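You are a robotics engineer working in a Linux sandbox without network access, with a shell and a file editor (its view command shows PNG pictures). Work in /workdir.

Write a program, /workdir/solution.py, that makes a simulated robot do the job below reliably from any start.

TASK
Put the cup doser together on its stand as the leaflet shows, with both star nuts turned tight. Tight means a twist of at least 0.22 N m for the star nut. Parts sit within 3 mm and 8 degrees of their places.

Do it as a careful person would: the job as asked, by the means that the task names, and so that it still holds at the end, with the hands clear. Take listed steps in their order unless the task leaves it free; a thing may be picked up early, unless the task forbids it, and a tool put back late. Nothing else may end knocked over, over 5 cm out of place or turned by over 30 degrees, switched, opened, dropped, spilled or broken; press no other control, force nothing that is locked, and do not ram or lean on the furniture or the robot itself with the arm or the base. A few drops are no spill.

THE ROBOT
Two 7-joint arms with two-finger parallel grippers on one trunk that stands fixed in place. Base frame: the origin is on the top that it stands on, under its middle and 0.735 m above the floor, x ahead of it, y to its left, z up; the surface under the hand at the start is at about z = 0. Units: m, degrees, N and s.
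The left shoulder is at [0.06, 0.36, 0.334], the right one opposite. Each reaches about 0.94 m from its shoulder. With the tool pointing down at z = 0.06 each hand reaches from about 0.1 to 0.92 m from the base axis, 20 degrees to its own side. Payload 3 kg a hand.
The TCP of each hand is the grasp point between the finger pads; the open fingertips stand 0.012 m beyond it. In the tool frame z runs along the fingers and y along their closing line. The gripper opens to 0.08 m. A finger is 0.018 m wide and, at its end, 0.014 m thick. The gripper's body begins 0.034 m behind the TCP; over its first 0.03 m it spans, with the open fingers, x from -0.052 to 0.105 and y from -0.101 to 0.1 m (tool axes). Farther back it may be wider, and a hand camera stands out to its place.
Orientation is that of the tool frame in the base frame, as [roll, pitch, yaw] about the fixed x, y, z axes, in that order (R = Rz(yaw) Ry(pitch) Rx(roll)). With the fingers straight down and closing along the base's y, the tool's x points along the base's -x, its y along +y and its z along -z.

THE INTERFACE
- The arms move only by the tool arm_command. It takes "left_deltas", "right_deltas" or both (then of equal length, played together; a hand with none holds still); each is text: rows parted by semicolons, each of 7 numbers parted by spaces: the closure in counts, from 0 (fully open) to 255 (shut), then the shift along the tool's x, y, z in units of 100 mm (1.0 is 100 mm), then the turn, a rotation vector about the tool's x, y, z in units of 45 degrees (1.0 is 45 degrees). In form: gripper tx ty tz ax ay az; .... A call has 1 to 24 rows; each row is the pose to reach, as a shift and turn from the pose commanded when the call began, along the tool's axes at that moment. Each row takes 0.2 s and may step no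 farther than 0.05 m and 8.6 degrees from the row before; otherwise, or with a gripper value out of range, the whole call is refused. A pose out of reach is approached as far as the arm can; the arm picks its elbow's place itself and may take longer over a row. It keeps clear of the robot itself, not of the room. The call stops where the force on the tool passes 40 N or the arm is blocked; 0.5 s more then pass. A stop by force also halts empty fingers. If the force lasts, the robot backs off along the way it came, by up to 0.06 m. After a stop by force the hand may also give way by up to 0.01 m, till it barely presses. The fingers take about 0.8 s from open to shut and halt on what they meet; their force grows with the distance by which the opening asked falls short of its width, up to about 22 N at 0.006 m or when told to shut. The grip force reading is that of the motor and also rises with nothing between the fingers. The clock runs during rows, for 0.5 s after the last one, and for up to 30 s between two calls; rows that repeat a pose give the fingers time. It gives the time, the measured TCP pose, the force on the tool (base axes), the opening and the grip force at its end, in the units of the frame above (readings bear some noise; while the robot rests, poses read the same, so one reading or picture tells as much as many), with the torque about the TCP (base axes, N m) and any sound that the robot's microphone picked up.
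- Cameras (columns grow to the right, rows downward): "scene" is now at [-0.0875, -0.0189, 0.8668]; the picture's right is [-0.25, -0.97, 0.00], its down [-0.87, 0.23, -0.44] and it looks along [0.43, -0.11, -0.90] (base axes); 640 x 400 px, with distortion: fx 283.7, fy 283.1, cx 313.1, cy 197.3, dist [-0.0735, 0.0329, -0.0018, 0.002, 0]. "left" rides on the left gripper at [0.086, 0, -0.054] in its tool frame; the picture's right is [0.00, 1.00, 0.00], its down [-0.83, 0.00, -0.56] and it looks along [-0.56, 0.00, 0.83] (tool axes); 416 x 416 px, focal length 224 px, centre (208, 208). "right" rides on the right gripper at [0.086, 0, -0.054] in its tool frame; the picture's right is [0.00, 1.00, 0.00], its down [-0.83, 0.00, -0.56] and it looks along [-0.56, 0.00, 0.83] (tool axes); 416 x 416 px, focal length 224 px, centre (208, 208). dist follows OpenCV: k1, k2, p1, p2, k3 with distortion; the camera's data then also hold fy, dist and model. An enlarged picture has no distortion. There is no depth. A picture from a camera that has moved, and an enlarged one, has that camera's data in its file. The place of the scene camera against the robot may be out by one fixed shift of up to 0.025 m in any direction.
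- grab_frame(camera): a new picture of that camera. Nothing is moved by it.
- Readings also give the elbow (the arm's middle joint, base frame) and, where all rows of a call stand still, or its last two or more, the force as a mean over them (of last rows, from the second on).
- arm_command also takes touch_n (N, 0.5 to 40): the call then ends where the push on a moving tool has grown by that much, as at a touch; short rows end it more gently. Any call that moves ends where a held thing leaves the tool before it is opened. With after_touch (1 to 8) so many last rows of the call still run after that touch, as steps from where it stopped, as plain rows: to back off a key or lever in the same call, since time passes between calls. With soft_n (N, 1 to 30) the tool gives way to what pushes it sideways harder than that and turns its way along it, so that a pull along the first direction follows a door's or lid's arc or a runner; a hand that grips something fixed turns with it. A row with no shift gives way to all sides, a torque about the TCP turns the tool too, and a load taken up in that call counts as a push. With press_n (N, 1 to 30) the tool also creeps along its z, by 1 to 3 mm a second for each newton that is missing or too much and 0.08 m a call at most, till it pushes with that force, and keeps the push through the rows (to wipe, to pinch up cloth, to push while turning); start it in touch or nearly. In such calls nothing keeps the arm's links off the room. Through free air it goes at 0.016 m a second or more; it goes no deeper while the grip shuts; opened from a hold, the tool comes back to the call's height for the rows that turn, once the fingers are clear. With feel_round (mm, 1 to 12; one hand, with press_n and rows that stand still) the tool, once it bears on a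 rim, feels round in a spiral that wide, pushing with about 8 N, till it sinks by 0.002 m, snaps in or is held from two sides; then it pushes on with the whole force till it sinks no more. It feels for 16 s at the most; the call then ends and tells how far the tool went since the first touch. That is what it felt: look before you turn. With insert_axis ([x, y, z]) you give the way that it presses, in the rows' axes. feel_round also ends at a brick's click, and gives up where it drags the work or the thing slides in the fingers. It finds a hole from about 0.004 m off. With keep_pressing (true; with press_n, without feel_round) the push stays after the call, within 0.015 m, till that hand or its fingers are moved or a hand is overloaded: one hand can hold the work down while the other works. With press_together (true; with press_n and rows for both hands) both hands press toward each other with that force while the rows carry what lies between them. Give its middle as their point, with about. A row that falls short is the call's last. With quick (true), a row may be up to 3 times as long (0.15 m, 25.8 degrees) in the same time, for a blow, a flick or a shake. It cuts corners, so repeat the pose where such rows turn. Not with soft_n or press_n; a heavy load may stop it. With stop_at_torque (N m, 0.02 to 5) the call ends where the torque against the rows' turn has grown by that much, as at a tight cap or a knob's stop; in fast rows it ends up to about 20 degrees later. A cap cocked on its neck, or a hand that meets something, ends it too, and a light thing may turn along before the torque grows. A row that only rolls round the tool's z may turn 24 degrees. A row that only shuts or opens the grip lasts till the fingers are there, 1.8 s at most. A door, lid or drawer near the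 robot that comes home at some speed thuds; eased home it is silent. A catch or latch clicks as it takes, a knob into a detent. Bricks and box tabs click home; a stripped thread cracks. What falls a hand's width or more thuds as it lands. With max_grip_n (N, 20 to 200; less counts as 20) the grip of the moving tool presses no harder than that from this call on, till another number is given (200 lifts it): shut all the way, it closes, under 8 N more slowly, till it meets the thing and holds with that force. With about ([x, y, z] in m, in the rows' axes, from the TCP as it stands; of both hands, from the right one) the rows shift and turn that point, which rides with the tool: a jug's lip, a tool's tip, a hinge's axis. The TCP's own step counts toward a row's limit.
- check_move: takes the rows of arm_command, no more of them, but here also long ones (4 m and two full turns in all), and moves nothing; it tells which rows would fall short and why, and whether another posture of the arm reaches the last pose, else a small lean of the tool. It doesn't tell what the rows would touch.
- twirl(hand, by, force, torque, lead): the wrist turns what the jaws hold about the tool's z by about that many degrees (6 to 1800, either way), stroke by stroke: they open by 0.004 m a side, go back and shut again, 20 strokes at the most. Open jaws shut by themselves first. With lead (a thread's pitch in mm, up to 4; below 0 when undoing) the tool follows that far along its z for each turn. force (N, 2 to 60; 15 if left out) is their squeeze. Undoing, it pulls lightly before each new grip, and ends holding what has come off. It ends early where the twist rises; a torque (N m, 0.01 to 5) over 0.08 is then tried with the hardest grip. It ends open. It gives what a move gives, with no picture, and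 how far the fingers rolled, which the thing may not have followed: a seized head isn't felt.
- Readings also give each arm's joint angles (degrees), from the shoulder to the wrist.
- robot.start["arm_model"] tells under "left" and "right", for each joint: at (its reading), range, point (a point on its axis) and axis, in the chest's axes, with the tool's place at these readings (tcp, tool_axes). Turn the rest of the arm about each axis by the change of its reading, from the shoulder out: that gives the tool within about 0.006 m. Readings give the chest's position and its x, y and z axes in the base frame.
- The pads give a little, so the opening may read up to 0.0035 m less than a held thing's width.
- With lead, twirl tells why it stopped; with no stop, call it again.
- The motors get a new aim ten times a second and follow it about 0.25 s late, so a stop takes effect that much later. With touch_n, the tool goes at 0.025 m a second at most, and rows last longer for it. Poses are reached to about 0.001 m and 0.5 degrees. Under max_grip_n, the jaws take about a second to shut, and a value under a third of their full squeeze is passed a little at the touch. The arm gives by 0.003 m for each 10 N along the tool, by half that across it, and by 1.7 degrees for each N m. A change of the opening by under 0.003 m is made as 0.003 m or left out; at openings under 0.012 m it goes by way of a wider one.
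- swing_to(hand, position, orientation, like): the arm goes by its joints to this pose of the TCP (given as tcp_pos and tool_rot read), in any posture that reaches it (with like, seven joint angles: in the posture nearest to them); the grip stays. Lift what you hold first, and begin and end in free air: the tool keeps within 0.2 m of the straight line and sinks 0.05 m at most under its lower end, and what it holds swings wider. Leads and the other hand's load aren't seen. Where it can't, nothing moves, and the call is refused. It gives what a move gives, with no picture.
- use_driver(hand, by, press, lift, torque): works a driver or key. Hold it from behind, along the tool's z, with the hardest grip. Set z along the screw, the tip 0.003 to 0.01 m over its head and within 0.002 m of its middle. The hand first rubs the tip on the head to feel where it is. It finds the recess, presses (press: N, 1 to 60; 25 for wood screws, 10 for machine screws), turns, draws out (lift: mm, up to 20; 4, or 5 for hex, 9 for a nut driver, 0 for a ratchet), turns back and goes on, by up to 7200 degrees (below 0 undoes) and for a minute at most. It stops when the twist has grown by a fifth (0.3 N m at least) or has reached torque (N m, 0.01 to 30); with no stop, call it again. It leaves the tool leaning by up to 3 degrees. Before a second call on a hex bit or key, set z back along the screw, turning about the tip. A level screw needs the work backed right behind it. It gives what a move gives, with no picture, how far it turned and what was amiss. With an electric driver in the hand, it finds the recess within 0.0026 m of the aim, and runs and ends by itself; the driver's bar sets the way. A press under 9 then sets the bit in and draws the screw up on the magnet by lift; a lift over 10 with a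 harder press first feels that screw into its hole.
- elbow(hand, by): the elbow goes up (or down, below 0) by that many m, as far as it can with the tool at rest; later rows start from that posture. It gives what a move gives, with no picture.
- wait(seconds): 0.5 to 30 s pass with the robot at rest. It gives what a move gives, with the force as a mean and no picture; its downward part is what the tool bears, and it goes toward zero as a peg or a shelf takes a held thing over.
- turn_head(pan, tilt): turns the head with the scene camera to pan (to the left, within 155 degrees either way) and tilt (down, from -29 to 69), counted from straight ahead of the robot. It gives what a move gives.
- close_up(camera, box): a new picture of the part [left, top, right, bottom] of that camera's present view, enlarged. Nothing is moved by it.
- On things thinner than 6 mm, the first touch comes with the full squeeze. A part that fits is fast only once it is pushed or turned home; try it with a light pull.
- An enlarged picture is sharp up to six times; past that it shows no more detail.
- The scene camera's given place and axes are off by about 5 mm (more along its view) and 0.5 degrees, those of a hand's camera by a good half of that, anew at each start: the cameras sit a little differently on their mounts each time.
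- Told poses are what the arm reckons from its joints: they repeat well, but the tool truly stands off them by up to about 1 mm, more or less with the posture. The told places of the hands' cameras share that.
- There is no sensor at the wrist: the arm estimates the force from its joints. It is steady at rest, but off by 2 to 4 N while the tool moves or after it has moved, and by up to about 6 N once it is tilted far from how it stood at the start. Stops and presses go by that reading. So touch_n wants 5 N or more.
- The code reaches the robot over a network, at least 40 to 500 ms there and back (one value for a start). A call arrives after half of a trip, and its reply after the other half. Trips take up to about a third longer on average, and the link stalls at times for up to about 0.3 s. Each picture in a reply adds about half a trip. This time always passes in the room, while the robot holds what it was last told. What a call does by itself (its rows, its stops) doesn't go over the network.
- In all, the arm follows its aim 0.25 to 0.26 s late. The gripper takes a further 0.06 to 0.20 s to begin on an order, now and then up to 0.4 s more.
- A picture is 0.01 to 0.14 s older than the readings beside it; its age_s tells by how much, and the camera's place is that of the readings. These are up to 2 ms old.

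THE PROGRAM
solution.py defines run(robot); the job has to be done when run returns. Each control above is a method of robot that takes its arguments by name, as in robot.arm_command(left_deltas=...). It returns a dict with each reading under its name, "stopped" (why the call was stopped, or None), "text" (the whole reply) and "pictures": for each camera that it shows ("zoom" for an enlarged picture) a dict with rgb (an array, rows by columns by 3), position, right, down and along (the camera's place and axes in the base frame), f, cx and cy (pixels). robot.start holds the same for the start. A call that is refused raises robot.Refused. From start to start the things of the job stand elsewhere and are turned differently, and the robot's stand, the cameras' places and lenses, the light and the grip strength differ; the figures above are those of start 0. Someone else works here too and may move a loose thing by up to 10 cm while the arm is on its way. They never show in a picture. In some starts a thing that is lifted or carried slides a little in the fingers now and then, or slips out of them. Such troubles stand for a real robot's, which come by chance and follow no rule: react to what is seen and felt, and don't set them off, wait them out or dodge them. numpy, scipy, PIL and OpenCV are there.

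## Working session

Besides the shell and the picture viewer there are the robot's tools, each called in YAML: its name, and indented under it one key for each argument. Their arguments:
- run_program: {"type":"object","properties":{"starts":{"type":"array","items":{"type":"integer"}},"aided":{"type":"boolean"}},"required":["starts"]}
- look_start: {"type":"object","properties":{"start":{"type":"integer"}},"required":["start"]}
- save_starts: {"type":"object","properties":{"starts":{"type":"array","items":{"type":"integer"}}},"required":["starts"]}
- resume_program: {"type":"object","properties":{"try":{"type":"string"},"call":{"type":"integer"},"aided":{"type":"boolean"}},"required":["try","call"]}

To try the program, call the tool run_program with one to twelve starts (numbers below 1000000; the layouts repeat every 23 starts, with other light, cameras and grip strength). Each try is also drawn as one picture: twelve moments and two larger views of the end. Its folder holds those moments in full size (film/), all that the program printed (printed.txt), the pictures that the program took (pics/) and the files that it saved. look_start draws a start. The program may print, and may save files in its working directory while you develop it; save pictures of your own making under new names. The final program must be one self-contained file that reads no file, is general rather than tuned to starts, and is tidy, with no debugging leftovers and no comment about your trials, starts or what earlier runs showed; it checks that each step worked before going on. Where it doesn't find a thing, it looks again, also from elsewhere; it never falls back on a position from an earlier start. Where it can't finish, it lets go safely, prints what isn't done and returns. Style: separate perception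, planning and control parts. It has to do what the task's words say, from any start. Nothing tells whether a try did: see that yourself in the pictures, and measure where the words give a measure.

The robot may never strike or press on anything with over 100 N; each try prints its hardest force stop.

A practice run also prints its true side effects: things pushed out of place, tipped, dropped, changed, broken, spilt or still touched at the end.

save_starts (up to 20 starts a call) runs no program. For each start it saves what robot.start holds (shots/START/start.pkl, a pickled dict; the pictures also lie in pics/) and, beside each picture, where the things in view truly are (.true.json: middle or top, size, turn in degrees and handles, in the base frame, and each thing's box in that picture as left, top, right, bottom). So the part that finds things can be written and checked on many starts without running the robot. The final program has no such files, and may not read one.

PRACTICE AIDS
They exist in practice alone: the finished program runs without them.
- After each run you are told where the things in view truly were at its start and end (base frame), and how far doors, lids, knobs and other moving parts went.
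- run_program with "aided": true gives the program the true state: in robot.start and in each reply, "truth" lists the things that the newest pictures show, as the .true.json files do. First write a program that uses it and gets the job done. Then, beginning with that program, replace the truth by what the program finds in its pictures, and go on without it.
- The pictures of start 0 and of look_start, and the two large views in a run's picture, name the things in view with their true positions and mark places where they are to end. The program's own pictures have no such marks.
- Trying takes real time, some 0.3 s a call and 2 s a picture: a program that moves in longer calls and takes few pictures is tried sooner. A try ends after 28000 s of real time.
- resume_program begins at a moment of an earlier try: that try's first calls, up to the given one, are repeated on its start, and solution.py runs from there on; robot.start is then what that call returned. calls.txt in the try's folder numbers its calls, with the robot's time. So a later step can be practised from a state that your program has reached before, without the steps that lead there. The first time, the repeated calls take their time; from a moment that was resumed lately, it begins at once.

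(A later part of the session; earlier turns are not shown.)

```bash
cd /workdir && sed -n 301,561p src/p2_perception.py
```

```text
    matches, tried = [], []
    for _, body in sorted(found, key=lambda pair: -pair[0]):
        crowded = sum(np.linalg.norm(body.middle - middle) < kind.shape.radius / 2 for middle in tried) >= 3
        if not crowded and wanted(body.middle, 0) and picture.colour_share(body, colour) > 0.7 * kind.share:
            tried.append(body.middle)
            matches.append(fit(picture, body, play, others))
    return [match for match in matches if match.sure]


def overlap(a, b):
    """Whether two bodies claim the same room."""
    distance = np.linalg.norm(a.middle - b.middle)
    if distance > a.shape.radius + b.shape.radius:
        return False
    return distance < min(a.shape.radius, b.shape.radius) / 2 or any(
        one.shape.distance(apply(inverse(one.pose), np.vstack([other.surface, other.middle])), 0) < -3 * MM
        for one, other in ((a, b), (b, a)))


def explained(match, body):
    """Whether a match claims the room of a body, or much of the same part of the picture."""
    if np.linalg.norm(match.body.middle - body.middle) > 0.1 + body.shape.radius:
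        return False
    picture = match.picture
    return overlap(match.body, body) or picture.silhouette(body)[picture.silhouette(match.body)].mean() > 0.4


def best_apart(matches, taken=()):
    """Keeps, of the matches that exclude each other, the one that is best borne out."""
    kept = []
    for match in sorted(matches, key=lambda match: -match.merit):
        if not (any(overlap(match.body, body) for body in taken)
                or any(explained(match, other.body) for other in kept)):
            kept.append(match)
    return kept


def find_parts(pictures, others, sought, supports):
    """Looks for kinds of parts, each with a tilt, on supports, each a level with a test for the places on it."""
    return best_apart([match for picture in pictures for kind, tilt in sought for level, wanted in supports
                       for match in search(picture, kind, rest_poses(kind, tilt, level), wanted, others)], others)


def find_askew(picture, others, kind, supports):
    """Looks near the camera for a kind of part in any attitude. It may lie on top of smaller things."""
    def nearby(wanted):
        return lambda place, slack: wanted(place, slack) and np.linalg.norm(place - picture.eye) < 0.42 + slack

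    others = [body for body in others if body.shape.radius > kind.shape.radius / 2]
    coarse = picture.reduced(picture.on_plane(picture.centre, 0), kind.shape.radius / 30)
    matches = [fit(picture, rough.body, ASKEW, others, reach=3 * MM) for level, wanted in supports
               for rough in search(coarse, kind, askew_poses(kind, level), nearby(wanted), others, 0.12, ASKEW)]
    return best_apart([match for match in matches if match.striking], others)


def locate(picture, body, play, others=(), reach=0.015, poses=None):
    """Finds a body that is expected within `reach` of its pose, or of one of several poses."""
    coarse = picture.reduced(body.middle, 0.6 * MM)
    pixels = int(reach / coarse.pixel_size(body.middle)) + 1
    shifts = [pair for pose in poses or [body.pose]
              for pair in best_shifts(coarse, body.moved(pose), pixels, 0.1, others)]
    starts = [body] + [start for _, start in sorted(shifts, key=lambda pair: -pair[0])[:12 if poses else 3]
                       if not close(start.pose, body.pose, 1.5 * MM, 0.5)]
    return max((fit(picture, start, play, others) for start in starts), key=lambda match: match.support)


def find_stand(overview):
    """Finds the stand by its round pad, then by the whole of it."""
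    pads = best_apart(search(overview, Kind('pad', Shape(STAND.blocks[1]), 'pale', 0.4), [np.eye(4)]))
    matches = []
    for pad in pads[:6]:
        turned = [Body(STAND, shift(*pad.body.pose[:3, 3]) @ turn(z=angle)) for angle in range(0, 360, 3)]
        best = max(turned, key=lambda body: sweep(overview, body, 1).max())
        matches.append(fit(overview, best, Play((0.02, 0.02, 0.01), (0.3, 0.3, 20))))
    return max((match for match in matches if match.support > 0.45), key=lambda match: match.support, default=None)


def find_sides(overview, stand):
    """Where the table's top ends, to the right and to the left of the stand."""
    sides = []
    for sign in (-1, 1):
        ys = stand.pose[1, 3] + sign * np.arange(0.35, 1.0, 0.005)
        grid = np.stack(np.broadcast_arrays(np.arange(0.15, 0.7, 0.01), ys[:, None], 0), -1)
        beyond = sample(overview.masks['green'], overview.project(grid)).mean(1) < 0.15
        sides.append(ys[beyond.argmax() if beyond.any() else -1])
    return np.array(sides)


def find_far_edge(overview, stand, sides):
    """Where the table's top ends beyond the stand: at the sharpest change of colour that runs across it."""
    xs = stand.pose[0, 3] + np.arange(0.25, 0.5, 0.005)
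    grid = np.stack(np.broadcast_arrays(xs[:, None], np.linspace(*sides, 100), 0), -1)
    colours = sample(overview.smooth, overview.project(grid))
    return xs[1 + np.quantile(np.linalg.norm(colours[2:] - colours[:-2], axis=2), 0.4, axis=1).argmax()]


def still_there(part, pictures, others):
    """Whether a part is seen where it was, or that place is hidden."""
    picture = min(pictures, key=lambda picture: np.abs(picture.project(part.middle) / picture.size - 0.5).max())
    match = fit(picture, part, UNDER_HAND, others)
    return match.likely or match.shown <= 0.3 or picture.colour_share(part, 'green') < 0.1


def find_leaflets(overview):
    rests = [turn(z=angle) @ LEAFLET_SLOPE for angle in range(-40, 41, 4)]
    matches = search(overview, Kind('leaflet', LEAFLET, 'pale', 0.7), rests, play=Play((0.05, 0.05, 0.005), (1, 1, 20)))
    return [match.body for match in best_apart(matches) if match.support > 0.5]


def calibrate(views, stand):
    """From matches of the stand seen from several sides: how the camera sits on its mount, and the stand's pose."""
    samples = []
    for view in views:
        points, directions, _ = view.picture.edges(view.body)
        samples.append((view.picture, apply(inverse(view.body.pose), points), view.picture.project(points),
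                        view.picture.normals(points, directions)))

    def unpack(x):
        level = levelled(stand).pose
        return (make_pose(x[:3] * MM, spin(x[3:6])),
                make_pose(level[:3, 3] + x[6:9] * MM, spin(x[9:12]) @ level[:3, :3]))

    def residuals(x):
        mount, pose = unpack(x)
        gaps = [((picture.project(apply(picture.pose @ inverse(picture.pose @ mount) @ pose, points)) - pixels)
                 * normals).sum(1) for picture, points, pixels, normals in samples]
        return np.concatenate(gaps + [x / (3, 3, 4, 0.4, 0.4, 0.4, 50, 50, 0.05, 0.03, 0.03, 20)])

    mount, pose = unpack(least_squares(residuals, np.zeros(12)).x)
    return mount, stand.moved(pose)


class Workplace:
    """What is known of the table: the stand with what is fitted on it, the loose parts and the leaflets."""

    def __init__(self):
        self.stand = None
        self.sides = ()         # where the table ends, to the right and to the left
        self.far_edge = 0.0
        self.leaflets, self.loose = [], []
        self.unsure = set()     # loose parts that may lie otherwise than they seemed to
        self.askew = set()      # loose parts that lean on something or lie on top of it
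        self.fitted = {}        # seat: its part's pose in the stand's frame
        self.questioned = None  # a seat in which its part was not seen
        self.upset = False      # whether parts may have fallen over, or onto the stand
        self.stale = True       # whether a part has got to an unknown place

    def base(self, seat, fitted=None):
        """The body that a seat belongs to."""
        return next((part_at(seat.on, self.stand.pose @ pose) for other, pose in (fitted or self.fitted).items()
                     if other.kind is seat.on), self.stand)

    def place(self, seat, fitted=None):
        return self.base(seat, fitted).pose @ seat.pose

    def fill(self, seat, twist=0):
        self.fitted[seat] = inverse(self.stand.pose) @ self.place(seat) @ turn(z=twist)

    def fitted_before(self, seat):
        """What will have been fitted when a seat's turn comes."""
        fitted = dict(self.fitted)
        for other in SEATS[:SEATS.index(seat)]:
            fitted.setdefault(other, inverse(self.stand.pose) @ self.place(other, fitted))
        return fitted

    def fixtures(self, fitted=None):
        if self.stand is None:
            return [Body(TRUNK, np.eye(4))]
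        return [Body(TRUNK, np.eye(4)), self.stand, *self.leaflets,
                *(part_at(seat.kind, self.stand.pose @ pose) for seat, pose in (fitted or self.fitted).items())]

    def bodies(self, without=None, fitted=None):
        return [body for body in self.fixtures(fitted) + self.loose
                if without is None or body.shape is not without.shape or apart(body.pose, without.pose)[0] > 5 * MM]

    def props(self):
        return [Body(LEAFLET_PROP, leaflet.pose @ inverse(LEAFLET_SLOPE)) for leaflet in self.leaflets]

    def space(self, without=None, fitted=None):
        beside = [Body(BESIDE, shift(0.4, y) @ turn(z=yaw)) for y, yaw in zip(self.sides, (-90, 90))]
        return Space(self.bodies(without, fitted) + self.props() + beside + [Body(BERTH, np.eye(4))])

    def on_table(self, place, slack):
        margin = min(place[1] - self.sides[0], self.sides[1] - place[1], self.far_edge - place[0])
        return in_reach(place, slack) and margin > 0.025 - slack

    def supports(self, without=None):
        """The levels on which a part can lie, each with a test for the places on it: table, stand and discs."""
        def test_for(body, block):
            return lambda place, slack: block.outline.distance(apply(inverse(body.pose), [place]))[0] < slack

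        tops = [(self.stand, block) for block in STAND.blocks[:2]]
        tops += [(body, body.shape.blocks[0]) for body in self.bodies(without) if body.kind in DISCS]
        return [(0.0, self.on_table)] + [(body.pose[2, 3] + block.top, test_for(body, block)) for body, block in tops]

    def needed(self, kind):
        return sum(seat.kind is kind and (seat not in self.fitted or seat is self.questioned) for seat in SEATS)

    def missing(self):
        return [kind for kind in KINDS if sum(part.kind is kind for part in self.loose) < self.needed(kind)]

    def discover_upright(self, pictures, hiding):
        """Yields the parts that stand on the table, the plainest first, for as long as their kind is missing."""
        kinds = set(self.missing())
        if kinds & LOOK_ALIKES:
            kinds.update(filter(self.needed, LOOK_ALIKES))
        return self.candidates(pictures, hiding, [(kind, 0) for kind in KINDS if kind in kinds], self.supports()[:1])

    def discover(self, pictures, hiding=()):
        """Yields the missing parts that show in the pictures, after an upset also those that have fallen."""
        yield from self.discover_upright(pictures, hiding)
        if self.upset:
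            sought = [(kind, tilt) for kind in self.missing() for tilt in (0, *kind.tumbles)]
            yield from self.candidates(pictures, hiding, sought, self.supports())

    def candidates(self, pictures, hiding, sought, supports):
        for match in find_parts(pictures, [*self.bodies(), *self.props(), *hiding], sought, supports):
            if match.body.kind in self.missing():
                level = min((level for level, _ in supports), key=lambda level: abs(level - match.body.lowest))
                yield at_rest(match.body, level)

    def discover_askew(self, picture, hiding):
        """Yields the missing parts that show in a picture, in whatever way they have come to rest."""
        others = [*self.bodies(), *self.props(), *hiding]
        for match in best_apart([match for kind in self.missing()
                                 for match in find_askew(picture, others, kind, self.supports())]):
            if match.body.kind in self.missing():
                self.askew.add(match.body)
                yield match.body

    def add(self, part, unsure):
        self.loose.append(part)
        if unsure:
            self.unsure.add(part)

    def sight(self, picture, part, hiding, reach):
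        """Looks for a loose part near its place. Gives it as it is seen, or None."""
        others = self.bodies(part) + hiding
        if part in self.askew:
            match = locate(picture, part, ASKEW, others, reach)
            return match.body if match.likely and match.support > 0.5 else None
        match = locate(picture, part, UNDER_HAND, others, reach)
        if part in self.unsure:
            rests = [over(part, pose).pose for tilt in (0, *part.kind.tumbles)
                     for pose in rest_poses(part.kind, tilt, part.lowest)]
            rival = locate(picture, part, UNDER_HAND, others, max(reach, 0.01), rests)
            match = rival if rival.support > match.support + 0.05 else match
            tipped = locate(picture, match.body, ASKEW, others, 3 * MM)
            if not match.likely and tipped.likely and tipped.support > 0.6:
                self.askew.add(part)
                return tipped.body
        return at_rest(match.body, part.lowest) if match.likely else None

    def take_sighting(self, seat, seen):
        """Brings the stand in line with where the body that a seat belongs to was seen."""
        turned = turn(z=heading(inverse(self.base(seat).pose) @ seen.pose))
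        self.stand = self.stand.moved(shift(*(seen.pose - self.base(seat).pose)[:2, 3]) @ self.stand.pose
                                      @ (np.eye(4) if seat.on else turned))
        for other, pose in self.fitted.items():
            if seat.on and seat.on in (other.kind, other.on):
                self.fitted[other] = turned @ pose
```

```bash
cd /workdir && sed -n 1,290p src/p3_planning.py
```

```text
# --------------------------------------------------------------------------------------
# Planning
# --------------------------------------------------------------------------------------

CAMERA = np.array([0.086, 0, -0.054])       # a hand's camera and its line of sight, in the tool frame
SIGHT = np.array([-0.5624, 0, 0.8269])
FINGERTIP = 12 * MM                         # beyond the TCP
RELEASE = 3 * MM                            # how far each finger opens to let go
FIRST_TURN = 240                            # of a nut, before the fingers let go of it
AWKWARD = 18                                # a cost from which a better way is worth looking for
PARKED = np.array([-90, 5, 0, 95, 0, 80, 0.0])


def about_z(angles):
    cos, sin, zero = np.cos(angles), np.sin(angles), np.zeros_like(angles)
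    return np.stack([cos, -sin, zero, sin, cos, zero, zero, zero, zero + 1], -1).reshape(*np.shape(angles), 3, 3)


def about_y(angles):
    cos, sin, zero = np.cos(angles), np.sin(angles), np.zeros_like(angles)
    return np.stack([cos, zero, sin, zero, zero + 1, zero, -sin, zero, cos], -1).reshape(*np.shape(angles), 3, 3)


def pointing_down(yaw, tilt=0.0):
    """A tool orientation. With no yaw its camera is on the robot's side; tilt lowers the camera."""
    return turn(z=yaw) @ turn(y=180 - tilt)


class Chain:
    """The kinematics of one arm; the left arm mirrors the right one."""
    LOW = np.array([-164, -99, -164, 6, -164, -33, -209.0])
    HIGH = np.array([164, 99, 164, 174, 164, 179, 119.0])
    UPPER_ARM, FOREARM, HAND = np.array([[0.0825, 0, 0.316], [-0.0825, 0, 0.384], [-0.088, 0, 0.207]])

    def __init__(self, side):
        mirror = 1 if side == 'right' else -1
        self.shoulder = np.array([0.06, -0.36 * mirror, 0.334])
        self.signs = np.array([mirror, 1] * 3 + [mirror])

    def forward(self, joints):
        """The tool's pose, and points along the middle of the arm."""
        q = np.radians(joints * self.signs)
        upper = about_z(q[0]) @ about_y(q[1]) @ about_z(q[2])
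        fore = upper @ about_y(q[3])
        hand = fore @ about_z(q[4]) @ about_y(q[5])
        elbow = self.shoulder + upper @ self.UPPER_ARM
        wrist = elbow + fore @ self.FOREARM
        links = np.vstack([elbow, np.linspace(elbow + fore[:, 0] * self.FOREARM[0], wrist, 6)])
        return make_pose(wrist + hand @ self.HAND, hand @ about_z(q[6])), links

    def postures(self, pose):
        """Joint angles that reach a pose clear of the mast, for many angles of the last joint."""
        q7 = np.radians(np.arange(self.LOW[6], self.HIGH[6], 1.5)) * self.signs[6]
        hand = pose[:3, :3] @ about_z(-q7)
        reach = pose[:3, 3] - hand @ self.HAND - self.shoulder
        a, b = np.linalg.norm(self.UPPER_ARM), np.linalg.norm(self.FOREARM)
        bend = np.arcsin(self.UPPER_ARM[0] / a) - np.arcsin(self.FOREARM[0] / b)
        local = np.einsum('nji,nj->ni', hand, reach)
        found = []
        with np.errstate(invalid='ignore'):
            q4 = np.arccos(((reach ** 2).sum(1) - a * a - b * b) / (2 * a * b)) + bend
            fore = self.UPPER_ARM @ about_y(q4) + self.FOREARM
            spread = np.arccos(fore[:, 2] / np.hypot(local[:, 0], local[:, 2]))
            for q6 in np.arctan2(-local[:, 0], local[:, 2]) + [spread, -spread]:
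                turned = np.einsum('nij,nj->ni', about_y(q6), local)
                q5 = np.arctan2(fore[:, 1], fore[:, 0]) - np.arctan2(turned[:, 1], turned[:, 0])
                upper = hand @ about_y(-q6) @ about_z(-q5) @ about_y(-q4)
                forearm = self.shoulder + np.linspace(upper @ self.UPPER_ARM, reach, 7)
                clear = np.hypot(forearm[..., 0] - mast_x(forearm[..., 2]), forearm[..., 1]).min(0) > 0.125
                found += [np.c_[np.arctan2(k * upper[:, 1, 2], k * upper[:, 0, 2]), k * np.arccos(upper[:, 2, 2]),
                                np.arctan2(k * upper[:, 2, 1], -k * upper[:, 2, 0]), q4, q5, q6, q7][clear]
                          for k in (1, -1)]
            joints = np.degrees(np.vstack(found)) * self.signs
            joints[:, :6] = (joints[:, :6] + 180) % 360 - 180
            return joints[(self.slack(joints) > 2) & (np.abs(joints[:, [2, 4]]).max(1) < 100)]

    def swing(self, start, end, step=0.04, angle=7.5):
        """The tool's poses after the start of a swing by the joints, easing in and out."""
        poses = [self.forward(joints)[0] for joints in np.linspace(start, end, 25)]
        rows = np.cumsum([0] + [max(np.divide(apart(a, b), (step, angle))) + 1e-6 for a, b in zip(poses, poses[1:])])
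        speeds = np.r_[0.3, 0.65, np.ones(max(0, int(np.ceil(rows[-1] - 1.9)))), 0.65, 0.3]
        shares = np.interp(np.cumsum(speeds) / speeds.sum() * rows[-1], rows, np.linspace(0, 1, 25))
        return [self.forward(start + share * (end - start))[0] for share in shares]

    def slack(self, joints):
        return np.minimum(joints - self.LOW, self.HIGH - joints).min(-1)

    @staticmethod
    def swivel(joints):
        """How far the plane of the arm leans from the vertical."""
        return np.degrees(np.arcsin(np.sin(np.radians(joints[..., 1:3])).prod(-1)))

    def strain(self, joints):
        """How awkward a posture is: near a joint's limit, twisted or stretched."""
        return (0.3 * np.maximum(15 - self.slack(joints), 0) + 0.1 * np.maximum(55 - joints[..., 3], 0)
                + 0.8 * np.maximum(np.abs(self.swivel(joints)) - 22, 0)
                + np.abs(joints - (0, 0, 0, 0, 0, 0, -45)) @ (0.006, 0, 0.02, 0, 0.02, 0, 0.006))

    def posture(self, pose, near=None):
        """The least awkward posture that reaches a pose, or one near to a given posture."""
        options = self.postures(pose)
        if not len(options):
            return None
        cost = self.strain(options) + (0 if near is None else 0.1 * np.linalg.norm(options - near, axis=1))
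        return options[cost.argmin()]

    def follow(self, poses):
        """Postures for poses in a row, with no jump between them."""
        joints = []
        for pose in poses:
            posture = self.posture(pose, *joints[-1:])
            if posture is None or (joints and self.jump(joints[-1], posture) > 45):
                return None
            joints.append(posture)
        return np.array(joints)

    @staticmethod
    def jump(a, b):
        """The greatest turn of the upper arm, or of a joint beyond it, between two postures."""
        upper = Rotation.from_euler('ZYZ', [a[:3], b[:3]], degrees=True)
        return max(np.degrees((upper[0].inv() * upper[1]).magnitude()), *np.abs(b - a)[3:])


class Space:
    """The table and everything on it that an arm has to keep clear of."""

    def __init__(self, bodies):
        self.tree = cKDTree(np.vstack([body.surface for body in bodies]))

    def gap(self, body, limit=0.015):
        near = self.tree.data[self.tree.query_ball_point(body.middle, body.shape.radius + limit)]
        return body.shape.distance(apply(inverse(body.pose), near), limit)

    def tool_gap(self, tool, riders, limit=0.015):
        """The least gap around the bodies that ride with the tool, which are given in its frame."""
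        return min(self.gap(rider.moved(tool @ rider.pose), limit) for rider in riders)

    def arm_gap(self, chain, joints):
        """The least gap around an arm's links, also to the shoulder of the other arm as it is parked."""
        tool, links = chain.forward(joints)
        hand = apply(tool, [(0, 0.07, -0.09), (0, -0.07, -0.09), (0, 0, -0.16), (0, 0, -0.22), (0, 0, -0.28)])
        offsets = np.vstack([links, hand]) - chain.shoulder * (1, -1, 1)
        offsets[:, 0] -= np.clip(offsets[:, 0], -0.105, 0.105)
        return min(self.tree.query(links)[0].min() - 0.075, links[:, 2].min() - 0.08,
                   (np.linalg.norm(offsets, axis=1) - np.repeat([0.16, 0.126], [len(links), len(hand)])).min())


def hand_at(opening, pose=np.eye(4)):
    return Body(hand_shape(round(opening, 3)), pose)


@dataclass
class Approach:
    """A straight way in through `poses`, begun in `posture`."""
    side: str
    poses: list
    posture: np.ndarray
    cost: float


def approach(side, space, poses, cost=0.0):
    chain = Chain(side)
    joints = chain.follow(poses) if cost < np.inf else None
    if joints is None or min(space.arm_gap(chain, posture) for posture in joints) < 0:
        return None
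    return Approach(side, poses, joints[0], cost + chain.strain(joints).max())


def cheapest(options):
    return min((option for option in options if option), key=lambda option: option.cost, default=None)


def tightness(gap):
    """The cost of passing something at a small gap."""
    return 25 * (max(0.0, 1 - gap / 0.015)) ** 2


def way_gap(space, poses, riders):
    """The least gap on the way through poses, tried from its far end, where it is tightest."""
    way = poses[:1] + [pose for a, b in zip(poses, poses[1:]) for pose in between(a, b, 0.03, 15)]
    gap = np.inf
    for pose in reversed(way):
        gap = min(gap, space.tool_gap(pose, riders))
        if gap < 0:
            break
    return gap


def clearance(chain, space, joints, riders):
    tool = chain.forward(joints)[0]
    lowest = min(rider.moved(tool @ rider.pose).lowest for rider in riders)
    return min(space.tool_gap(tool, riders, 0.03), space.arm_gap(chain, joints) + 0.02, lowest - 0.01)


def detours(a, halfway, b):
    """Lists of poses to go by between two others, each with how far along the way it lies; the shortest first."""
    straight = make_pose((a[:3, 3] + b[:3, 3]) / 2, halfway[:3, :3])
    yield []
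    for rise in (0.03, 0.07, 0.12, 0.2):
        up = shift(z=rise)
        first, last = (0, up @ a), (1, up @ b)
        middles = [(0.5, up @ halfway), (0.5, up @ straight)]
        yield from ([middles[0]], [middles[1]], [first], [last], [first, last], [first, middles[1], last])
        for angle in range(0, 360, 60):
            aside = shift(*0.1 * unit(angle), rise)
            middle = (0.5, aside @ straight)
            yield from ([middle], [(0, aside @ a)], [(1, aside @ b)], [first, middle, last])


def route(chain, space, start, end, riders):
    """The postures to swing through from one posture to another, over or around whatever is in the way."""
    ends = [(chain.forward(joints)[0], clearance(chain, space, joints, riders) - 3 * MM) for joints in (start, end)]

    def clear(first, second, margin):
        count = int(np.abs(second - first) @ (0.6, 0.6, 0.4, 0.5, 0.25, 0.25, 0.12) / 1.3) + 2
        for share in sorted(np.linspace(0, 1, count), key=lambda share: abs(share - 0.5)):
            joints = first + share * (second - first)
            tool = chain.forward(joints)[0]
            needed = min(margin, *(gap + 0.12 * apart(tool, pose)[0] for pose, gap in ends))
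            if clearance(chain, space, joints, riders) < needed:
                return False
        return True

    for margin in (0.025, 0.012):
        for detour in detours(ends[0][0], chain.forward((start + end) / 2)[0], ends[1][0]):
            stops = [start, *(chain.posture(pose, start + share * (end - start)) for share, pose in detour), end]
            if all(stop is not None for stop in stops) and all(clear(*pair, margin) for pair in zip(stops, stops[1:])):
                return stops[1:]
    return None


def hidden_share(points, tool, bodies):
    """How much of the points the bodies hide from the camera of a tool at that pose."""
    eye = apply(tool, CAMERA)
    return np.any([body.shape.hides(apply(inverse(body.pose), points), apply(inverse(body.pose), eye), 0)
                   for body in bodies], axis=0).mean()


def viewpoints(space, point, distance, bodies):
    """The clear poses from which a hand's camera sees the table around a point, with their costs."""
    around = point + at_height(0.06 * unit(np.arange(0, 360, 45)), 0)
    found = []
    for yaw, tilt in itertools.product(range(0, 360, 30), (-20, 0, 15)):
        tool = pointing_down(yaw, tilt)
        tool = shift(*point - apply(tool, CAMERA + distance * SIGHT)) @ tool
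        if space.tool_gap(tool, [hand_at(0.08)], 0.04) > 0.035:
            found.append((10 * hidden_share(around, tool, bodies) + 0.03 * abs(tilt + 15), tool))
    return found


@dataclass
class Grip:
    """A way to take a part: the poses above it, just over it and around it."""
    poses: list
    width: float
    opening: float
    cost: float


def holds(part, makeshift):
    """Where the fingers can close on a part: a point on a face, the way into it, the hand's yaws and the width."""
    kind, tipped, axis = part.kind, lean(part.pose), part.pose[:3, 2]
    bottom, top = apply(part.pose, [(0, 0, 0), (0, 0, kind.shape.height)])
    radius = kind.shape.blocks[0].surface[:, 0].max()
    around = range(0, 360, 30 if kind is NUT else 10 if makeshift else 15)
    if kind is SCRAPER:
        yield from scraper_holds(part, radius, makeshift)
    else:
        if tipped < 135:
            yield top, -axis, (0, 180) if tipped > 45 else around, kind.width
        if tipped > 45:
            yield bottom, axis, (0, 180) if tipped < 135 else around, 2 * radius
    if lying(part.pose):
        # Lengthwise it is taken by the top of its rims, so that no finger gets into its bore.
        yield (bottom + top) / 2 + (0, 0, radius), np.array([0, 0, -1]), (90, 270), kind.shape.height


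def scraper_holds(part, radius, makeshift):
    """The scraper is fitted by the sides of its hub, and rolled upright by the faces of it that its arm leaves free."""
    bottom, (across, along, axis) = part.pose[:3, 3], part.pose[:3, :3].T
    if lying(part.pose):
        up = across * np.sign(across[2])
        yield bottom + 5 * MM * axis + radius * up, -up, (0, 180), SCRAPER.width
        return
    face, inward = (bottom + SCRAPER.shape.height * axis, -axis) if axis[2] > 0 else (bottom, axis)
    yield face, inward, (90, 270), SCRAPER.width
    if makeshift and axis[2] > 0:
        yield from ((face + y * MM * along, inward, (90, 270), 14 * MM) for y in (-30, -55))
```

```bash
cd /workdir && sed -n 291,518p src/p3_planning.py
```

```text
    if makeshift:
        yield from ((face + x * MM * across, inward, (0, 180), SCRAPER.width) for x in (-13.6, 13.6))


def grip_at(part, space, point, inward, attitude, width):
    """The roomiest clear grip on a point of a part; `attitude` turns the tool and shifts it aside."""
    tipped, tilt = lean(part.pose), 180 - lean(attitude)
    for play, overlap, cost in ((7 * MM, part.kind.overlap, 0), (4 * MM, part.kind.overlap, 4), (4 * MM, 5.5 * MM, 8)):
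        opening = min(width + 2 * play, 0.08)
        hand = hand_at(opening)
        tool = shift(*point + inward * overlap / 2) @ attitude @ shift(z=overlap / 2 - FINGERTIP)
        tool = shift(z=max(0, 2 * MM - hand.moved(tool).lowest)) @ tool
        x, _, z = apply(inverse(tool), point + inward * 3.5 * MM)
        if abs(x) > 7.5 * MM or z > FINGERTIP - 0.5 * MM or space.tool_gap(tool, [hand]) < 3 * MM:
            continue
        near = tool @ shift(z=-overlap - 0.012 - 0.0003 * tilt - 0.012 * lying(part.pose))
        above = near @ shift(z=-max(0.05, 0.115 - near[2, 3]))
        gap = way_gap(space, [above, near, tool], [hand])
        load = part.moved(inverse(tool) @ part.pose)
        if (gap > 3 * MM and hand.shape.distance(load.surface, 1) > 1.5 * MM
                and (way_gap(space, [above, near], [load]) > 0 or space.gap(part) < 0)):
            if tipped > 45:
                cost += unrest(part.kind, standing(load, width))
            return Grip([above, near, tool], width, opening, cost + tightness(gap))
    return None


def grips(part, space, slant=None):
    """The clear ways to take a part from above. With a slant they are makeshifts, for putting it down elsewhere."""
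    tilt, aside = slant or (0, 0)
    tipped = leaning(part)
    found = []
    for number, (point, inward, yaws, width) in enumerate(holds(part, makeshift=slant is not None)):
        for yaw in yaws:
            attitude = tipped @ pointing_down(bearing(inverse(tipped) @ part.pose) + yaw, tilt) @ shift(aside * MM)
            grip = grip_at(part, space, point, inward, attitude, width)
            if grip:
                grip.cost += 2 * number + slant_cost((tilt, aside))
                found.append(grip)
    return found


def slant_cost(slant):
    tilt, aside = np.abs(slant)
    return 0.1 * tilt + 0.6 * max(0, tilt - 42) + aside


# Tilts of the tool, each with a shift along its x axis in millimetres; the best first.
SLANTS = sorted(itertools.product((0, -10, 10, -17, 17, -24, 24, -32, 30, -42, -52, -61, -68), (0, -5.5, 5.5)),
                key=slant_cost)


def held_squarely(load):
    """Whether a part sits upright in the middle of the fingers."""
    top = apply(load.pose, (0, 0, load.shape.height))
    return lean(load.pose) > 168 and np.hypot(*top[:2]) < 8 * MM and top[2] < FINGERTIP - 3 * MM


def unrest(kind, pose):
    """The cost of letting go of a part in a pose: for how it will lie, and for how far it has to topple."""
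    tilt = abs(nearest_rest(kind, pose))
    toppling = abs(lean(pose) - tilt) + (90 * abs(pose[2, 1]) if kind is SCRAPER else 0)
    return 0.5 * tilt + 0.4 * toppling + 5 * max(0, toppling - 16)


def standing(load, width):
    """The pose, as near to upright as the hand allows, in which its load can be left on the table."""
    hand = hand_at(width + 0.014, inverse(load.pose))
    needed = np.degrees(np.arctan2(-load.pose[0, 2], -load.pose[2, 2]))
    options = []
    for tilt in np.arange(-75, 66, 3) + needed % 3:
        pose = grounded(load.kind, pointing_down(0, tilt) @ load.pose)
        depth = max(0, 1.5 * MM - hand.moved(pose @ hand.pose).lowest)
        options.append((unrest(load.kind, pose) + 0.05 * abs(tilt) + 1e5 * depth, pose))
    pose = min(options, key=lambda option: option[0])[1]
    return shift(*-pose[:2, 3]) @ pose


def fittings(seat, place, space, held):
    """The clear ways to bring a part, held at `held` in the tool's frame, to its place.

    Each is a cost and the tool's poses above the stand, at the mouth of the seat, and as far down as the hand can go;
    for a nut, those of its first turn follow.
    """
    kind = seat.kind
    hand = hand_at(kind.width + 2 * RELEASE)
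    found = []
    for yaw in headings_alike(kind):
        seated = place @ turn(z=yaw) @ inverse(held)
        for short in np.arange(0, seat.depth - 0.012, 0.002):
            gap = space.tool_gap(shift(z=short) @ seated, [hand])
            if gap > 2.5 * MM:
                poses = [shift(z=z) @ seated for z in (0.145 - place[2, 3], seat.depth + 3 * MM, short)]
                if kind is NUT:
                    poses += [poses[1] @ turn(z=angle) for angle in range(30, FIRST_TURN + 1, 30)]
                gap = way_gap(space, poses, [hand])
                if gap > 2.5 * MM:
                    found.append((tightness(gap) + 1000 * short, poses))
                break
    return found


def headings_alike(kind):
    return np.arange(0, 360, 360 / kind.symmetry if kind.symmetry and kind is not NUT else 15)


@dataclass
class Pick:
    part: Body
    grip: Grip
    way: Approach
    onward: float = 0.0     # the cost of fitting the part with this grip

    @property
    def cost(self):
        return self.way.cost + self.onward

    @property
    def held(self):
        return inverse(self.grip.poses[-1]) @ self.part.pose


class Planner:
    """Chooses arms, grips and places."""

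    def __init__(self, workplace, arms):
        self.workplace, self.arms = workplace, arms
        self.dead_ends = []     # arms, and poses that they failed to get to

    def effort(self, arm, pose):
        """What it costs to get an arm to a pose."""
        if any(other is arm and close(pose, failed, 0.012, 12) for other, failed in self.dead_ends):
            return np.inf
        distance, angle = apart(arm.pose, pose)
        return 4 if arm.parked else min(2.0, 40 * distance + angle / 10) + 2 * distance

    def view(self, point, distance):
        """A pose from which a hand's camera sees the table around a point."""
        space = self.workplace.space()
        options = viewpoints(space, point, distance, self.workplace.bodies())
        return cheapest(approach(arm.side, space, [tool], cost + self.effort(arm, tool))
                        for arm in self.arms.values() for cost, tool in options)

    def calibration(self, arm):
        """Poses that roll a hand half round above the stand, with a swerve toward the post."""
        stand, space = self.workplace.stand.pose, self.workplace.space()
        rolls = np.arange(0, 181, 30)
        places = apply(stand, at_height(np.outer(np.sin(np.radians(rolls)), (0.07, 0)), 0.19))
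        options = []
        for first, offset in itertools.product(range(0, 360, 30), ((0, 0, 0), (0.03, 0.06, 0), (0.03, -0.06, 0))):
            poses = [shift(*place + offset) @ pointing_down(first + roll) for place, roll in zip(places, rolls)]
            options.append(approach(arm.side, space, poses, 30 * np.linalg.norm(offset) + self.effort(arm, poses[0])))
        return cheapest(options)

    def picks(self, part, arm, space, options):
        ways = [(grip, approach(arm.side, space, grip.poses, grip.cost + self.effort(arm, grip.poses[0])))
                for grip in options]
        return sorted((Pick(part, grip, way) for grip, way in ways if way), key=lambda pick: pick.cost)

    def fitting(self, arm, seat, held, space, fitted=None):
        place = self.workplace.place(seat, fitted)
        mouth = apply(place, at_height(0.014 * unit(np.arange(0, 360, 30)), seat.depth + 2 * MM))
        bodies = self.workplace.fixtures(fitted)[1:]
        return cheapest(approach(arm.side, space, poses, cost + 8 * hidden_share(mouth, poses[1], bodies)
                                 + self.effort(arm, poses[0])) for cost, poses in fittings(seat, place, space, held))

    def direct_pick(self, part, seat, fitted=None):
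        """A pick from which the same arm can bring the part to its seat."""
        space = self.workplace.space(part, fitted)
        options, best = grips(part, space) if lean(part.pose) < 45 else [], None
        for arm in self.arms.values():
            for pick in self.picks(part, arm, space, options)[:2]:
                fitting = self.fitting(arm, seat, pick.held, space, fitted)
                if fitting:
                    pick.onward = fitting.cost
                    best = cheapest([best, pick])
                    break
        return best

    def any_pick(self, part):
        """A pick that will at least do for standing the part elsewhere."""
        space, best = self.workplace.space(part), None
        for slant in SLANTS:
            if best and best.cost < slant_cost(slant) + 7:
                break
            options = grips(part, space, slant)
            for arm in self.arms.values():
                best = cheapest([best, *self.picks(part, arm, space, options)])
        return best

    def in_the_way(self, part):
        """Whether a loose part lies on the stand or on a disc, or would be shut in by the growing doser."""
        workplace = self.workplace
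        if any(holds_place(part.middle, 0) for _, holds_place in workplace.supports(part)[1:]):
            return True
        return (np.linalg.norm(part.middle - workplace.stand.middle) < 0.3
                and not grips(part, workplace.space(part, workplace.fitted_before(last_seat(part.kind)))))

    def set_down(self, arm, seat):
        """A way to put the arm's load on a free spot, if possible one from which it can be fitted later."""
        workplace, kind = self.workplace, arm.load.kind
        fitted = workplace.fitted_before(seat)
        space = workplace.space(fitted=fitted)
        spots = list(itertools.product(np.arange(0.15, 0.65, 0.03), np.arange(*workplace.sides + (0.09, -0.09), 0.03)))
        room = space.tree.query(at_height(spots, 0.015))[0] - kind.shape.high[1]
        costs = (np.hypot(*(spots - workplace.stand.pose[:2, 3]).T) + 0.5 * np.hypot(*(spots - arm.pose[:2, 3]).T)
                 - 4 * np.minimum(room, 0.06))
        hand, left = hand_at(arm.width + 0.014), standing(arm.load, arm.width)
        upright = nearest_rest(kind, left) == 0
        fallbacks = []
        for index in [index for index in np.argsort(costs) if room[index] > 0.025]:
            options = []
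            for yaw in range(0, 360, 30):
                tool = shift(*spots[index]) @ turn(z=yaw) @ left @ inverse(arm.load.pose)
                poses = [shift(z=0.09) @ tool, shift(z=0.006) @ tool, tool]
                gap = way_gap(space, poses, [hand, arm.load])
                if gap > 0.008:
                    options.append(approach(arm.side, space, poses, tightness(gap) + self.effort(arm, poses[0])))
            ways = sorted(filter(None, options), key=lambda way: way.cost)
            for way in ways[:1 if upright and kind is not SCRAPER else 4]:
                part = at_rest(arm.load.moved(way.poses[-1] @ arm.load.pose))
                pick = self.direct_pick(part, seat, fitted) if upright else self.any_pick(part)
                if pick and max(way.cost, pick.way.cost / (1 if upright else 2)) < AWKWARD:
                    return way
                fallbacks.append((way.cost + (pick.cost if pick else 1000), way))
            if len(fallbacks) > 40:
                break
        return min(fallbacks, key=lambda pair: pair[0])[1] if fallbacks else None
```

```bash
cd /workdir && cat src/p4_control.py
```

```text
# --------------------------------------------------------------------------------------
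# Control
# --------------------------------------------------------------------------------------

class Setback(Exception):
    """A step did not work; the job draws back, looks again and takes another run at it."""
    weight = 1      # how many attempts it uses up


class Slip(Setback):
    """A part has left the fingers."""

    def __init__(self, kind, place):
        super().__init__(f'the {kind.name} slipped out of the fingers')
        self.place = place


class Failure(Setback):
    """A step did not work, even after all that could be done about it."""
    weight = 4


class OutOfReach(Setback):
    """The arm cannot go the way that was chosen."""
    weight = 0.25


class Link:
    """The robot, with its latest readings."""

    def __init__(self, robot):
        self.robot, self.readings = robot, robot.start

    def call(self, control, **arguments):
        try:
            reply = getattr(self.robot, control)(**arguments)
        except self.robot.Refused as refusal:
            raise Setback(f'{control} was refused: {refusal}') from refusal
        if 'left_tcp_pos' in reply:
            self.readings = reply
        return reply

    def close_up(self, camera, box):
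        reply = self.call('close_up', camera=camera, box=[int(side) for side in box])
        return Picture.from_reply(reply['pictures']['zoom'])


def closure_for(opening):
    return int(np.clip(round(255 * (1 - opening / 0.08)), 0, 255))


class Arm:
    VIEW, FOCAL = 416, 224
    ROWS = 22

    def __init__(self, link, side):
        self.link, self.side, self.chain = link, side, Chain(side)
        self.closure = closure_for(self.width)
        self.commanded = self.pose      # rows count from this pose
        self.mount = None               # how the camera truly sits, once that has been measured
        self.load = None                # the part between the fingers, in the tool frame
        self.shut_width = 0.0

    def reading(self, name):
        return self.link.readings[f'{self.side}_{name}']

    @property
    def pose(self):
        rotation = Rotation.from_euler('xyz', self.reading('tool_rot'), True)
        return make_pose(self.reading('tcp_pos'), rotation.as_matrix())

    @property
    def height(self):
        return self.reading('tcp_pos')[2]

    @property
    def stopped(self):
        return bool(self.link.readings.get('stopped'))

    @property
    def joints(self):
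        return np.array(self.reading('joint angles'))

    @property
    def width(self):
        return self.reading('width')

    @property
    def parked(self):
        return apart(self.pose, self.chain.forward(PARKED)[0])[0] < 0.03

    @property
    def riders(self):
        return [hand_at(self.width)] + ([self.load] if self.load else [])

    @property
    def carried(self):
        return self.load.moved(self.pose @ self.load.pose)

    @property
    def fingers(self):
        """What of the hand can hide things from its own camera."""
        return Body(Shape(*hand_at(self.width).shape.blocks[:7]), self.pose)

    def act(self, control, **arguments):
        """A control that finds its own way, after which the tool is commanded to where it stands."""
        reply = self.link.call(control, hand=self.side, **arguments)
        self.commanded = self.pose
        return reply

    def deltas(self, poses):
        """Poses as rows. Their turns run on past half a turn, so that each is reached the short way from the last."""
        rows, turned = [], np.zeros(3)
        for step in inverse(self.commanded) @ np.array(poses):
            vector = rotation_vector(step)
            turned = min(vector, vector * (1 - 360 / (np.linalg.norm(vector) + 1e-9)),
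                         key=lambda option: np.linalg.norm(option - turned))
            rows.append(f'{self.closure} ' + ' '.join(f'{number:.5f}' for number in (*step[:3, 3] / 0.1, *turned / 45)))
        return {f'{self.side}_deltas': ';'.join(rows)}

    def can_follow(self, way):
        """Asks the robot whether the arm would get through the poses."""
        sample = way[::-int(np.ceil(len(way) / self.ROWS))][::-1]
        return f'{self.side} hand would fall short' not in self.link.call('check_move', **self.deltas(sample))

    def rows(self, poses, **options):
        """Plays poses, one to a row. Tells whether the tool got to the last without being stopped."""
        self.link.call('arm_command', **self.deltas(poses), **options)
        arrived = not self.stopped and close(self.pose, poses[-1], 6 * MM, 2.5)
        self.commanded = blend(poses[-1], self.pose, 0.3) if arrived else self.pose
        self.check_load()
        return arrived

    def follow(self, way, **options):
        """Plays any number of poses, catching up where the tool falls a little short. Tells whether it got through."""
        for first in range(0, len(way), self.ROWS):
            part = way[first:first + self.ROWS]
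            goal = part[-1]
            if not self.rows(part + [goal], **options):
                if self.stopped or not close(self.pose, goal, 0.04, 10):
                    return False
                if not self.rows(between(self.pose, goal, 0.01, 3) + [goal], **options):
                    return False
        return True

    def move(self, *poses, step=0.02, **options):
        """Goes along straight lines through the poses. Tells whether it got there."""
        return self.follow([pose for a, b in zip([self.commanded, *poses], poses) for pose in between(a, b, step, 7)],
                           **options)

    def go(self, *poses, step=0.02, **options):
        if not self.move(*poses, step=step, **options):
            raise Setback(f'the {self.side} hand was stopped on its way')

    def rise_to(self, level):
        self.go(at_level(self.commanded, level))

    def settle(self, pose):
        """Goes to a nearby pose as exactly as the arm can."""
        for _ in range(3):
            if not close(self.pose, pose, 0.35 * MM, 0.4):
                self.go(pose, step=0.01)

    def push_down(self, level, step, force, sway_about=None):
        """Lowers the tool toward a level until it meets a force, and leaves it resting there.

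        With `sway_about`, it also turns to and fro about that pose's z axis.
        """
        drop = self.commanded[2, 3] - level
        way = between(self.commanded, shift(z=-drop) @ self.commanded, max(step, drop / self.ROWS), 7)
        if sway_about is not None:
            way = [sway_about @ turn(z=2 * np.sin(row * np.pi / 4)) @ inverse(sway_about) @ pose
                   for row, pose in enumerate(way)]
        self.rows(way + way[-1:], touch_n=force)
        if not self.stopped and self.height > level + 2 * MM:
            self.commanded = way[-1]
            self.rows([at_level(way[-1], self.height)] * 2)

    def feel_way_in(self):
        """Presses the load down on a rim and feels round until it sinks."""
        self.rows([self.commanded] * 3, press_n=8, feel_round=3, insert_axis=(-self.pose[2, :3]).tolist())
        self.commanded = self.pose

    def start_thread(self, degrees):
        """Turns the load clockwise on a stud without letting go. Tells whether a light pull then finds it caught."""
        start = self.commanded
        self.rows([start @ turn(z=angle) for angle in np.arange(0, degrees + 1, 15)], press_n=5)
        resting = self.commanded = at_level(start @ turn(z=degrees), self.height)
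        self.rows([shift(z=rise * MM) @ resting for rise in (2, 4, 6, 8, 8)])
        caught = self.height < resting[2, 3] + 2.5 * MM
        self.commanded = shift(z=8 * MM) @ resting
        self.rows([shift(z=2 * MM) @ resting] * 2)
        return caught

    def swing(self, stops):
        """Swings through postures, bringing the elbow along where rows leave it behind. Tells whether it arrived."""
        postures = [self.joints]
        for stop in stops:
            swivels = self.chain.swivel(np.linspace(postures[-1], stop, 9))
            postures.extend(np.linspace(postures[-1], stop, 2 + int(np.ptp(swivels) / 15))[1:])
        for start, end in zip(postures, postures[1:]):
            way = self.chain.swing(start, end)
            free = self.can_follow(way)
            if not (free and self.follow(way)):
                if free and 'other arm' not in str(self.link.readings.get('stopped')):
                    raise Setback(f'the {self.side} arm was stopped on its way')
                if not self.swing_to(self.chain.forward(end)[0], end):
                    return False
            if np.linalg.norm(self.chain.forward(self.joints)[1][0] - self.chain.forward(end)[1][0]) > 0.07:
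                self.straighten(end)
        return True

    def swing_to(self, pose, like):
        """Has the robot go by the joints to a pose, in a posture like the given one. Tells whether it did."""
        try:
            self.act('swing_to', position=pose[:3, 3].tolist(), like=like.tolist(),
                     orientation=Rotation.from_matrix(pose[:3, :3]).as_euler('xyz', True).tolist())
        except Setback:
            return False
        self.check_load()
        return close(self.pose, pose, 0.01, 3)

    def retreat(self):
        """Goes to the parked posture where no way there is known, from above everything on the table."""
        self.move(at_level(self.commanded, max(self.height, 0.38)), touch_n=20)
        if not self.swing_to(self.chain.forward(PARKED)[0], PARKED):
            raise Setback(f'the {self.side} arm cannot get out of the way')

    def straighten(self, posture):
        """Brings the elbow to where a posture has it, in steps so small that the tool keeps its place."""
        start, pose = self.joints, self.pose
        stray = apart(self.chain.forward((start + posture) / 2)[0], self.chain.forward(start)[0])[0]
        for like in np.linspace(start, posture, 2 + int(np.sqrt(stray / (6 * MM))))[1:]:
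            if not self.swing_to(pose, like):
                break

    def open(self, opening):
        self.load = None
        if self.closure != closure_for(opening):
            self.closure = closure_for(opening)
            self.rows([self.commanded])

    def seize(self, part, width):
        """Shuts the fingers on a part. Tells whether they stopped at its width."""
        held = inverse(self.pose) @ part.pose
        self.closure = 255
        self.rows([self.commanded])
        self.shut_width = self.width
        if abs(self.width - width) < 5 * MM:
            self.load = part.moved(shift(y=-apply(held, part.shape.middle * (0, 0, 1))[1]) @ held)
        return self.load is not None

    def check_load(self):
        if self.load and self.width < self.shut_width - 0.009:
            kind, self.load = self.load.kind, None
            raise Slip(kind, self.pose[:2, 3])

    def look(self, points=None):
        """A picture from the hand's camera, enlarged to the given points."""
        box = [0, 0, self.VIEW, self.VIEW]
        if points is not None:
            offsets = apply(inverse(self.pose), points) - CAMERA
            pixels = (self.VIEW / 2 + self.FOCAL * offsets @ np.c_[(0, 1, 0), np.cross(SIGHT, (0, 1, 0))]
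                      / np.maximum(offsets @ SIGHT, 0.01)[:, None])
            half = np.clip(np.ptp(pixels, axis=0).max() / 2 + 14, 45, self.VIEW / 2)
            middle = np.clip((pixels.min(0) + pixels.max(0)) / 2, half, self.VIEW - half)
            corner = np.round(middle - half)
            box = [*corner, *np.minimum(corner + int(2 * half), self.VIEW)]
        picture = self.link.close_up(self.side, box)
        # The camera is placed by the tool's reading, so that what it sees is in the frame in which the arm moves.
        pose = make_pose(apply(self.pose, CAMERA), picture.pose[:3, :3])
        return picture.seen_from(pose if self.mount is None else pose @ self.mount)

    def twirl(self, degrees, lead, torque):
        """Screws on what is between the fingers. Gives the reason why that stopped early, if it did."""
        self.load = None
        reply = self.act('twirl', by=degrees, lead=lead, torque=torque)
        self.closure = closure_for(self.width)
        return reply['stopped']


class Head:
    VIEWS = [(0, 65), (-15, 60), (15, 60), (0, 50)]     # pan and tilt
    SIZE, TILE = np.array([640, 400]), np.array([213, 133])

    def __init__(self, link):
        self.link, self.views = link, itertools.cycle(self.VIEWS)
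        self.error = np.eye(4)      # from the told place of the camera to its true one

    def turn_to_next_view(self):
        pan, tilt = next(self.views)
        self.link.call('turn_head', pan=pan, tilt=tilt)

    def overview(self):
        return self.link.close_up('scene', (0, 0, *self.SIZE))

    def close_up(self, pixel):
        corner = np.clip(np.round(pixel - self.TILE / 2), 0, self.SIZE - self.TILE)
        return self.link.close_up('scene', (*corner, *corner + self.TILE))

    def tiles(self):
        pictures = [self.close_up(np.array([u, v])) for v in (141, 236) for u in (136, 258, 380, 502)]
        return [picture.seen_from(self.error @ picture.pose) for picture in pictures]
```

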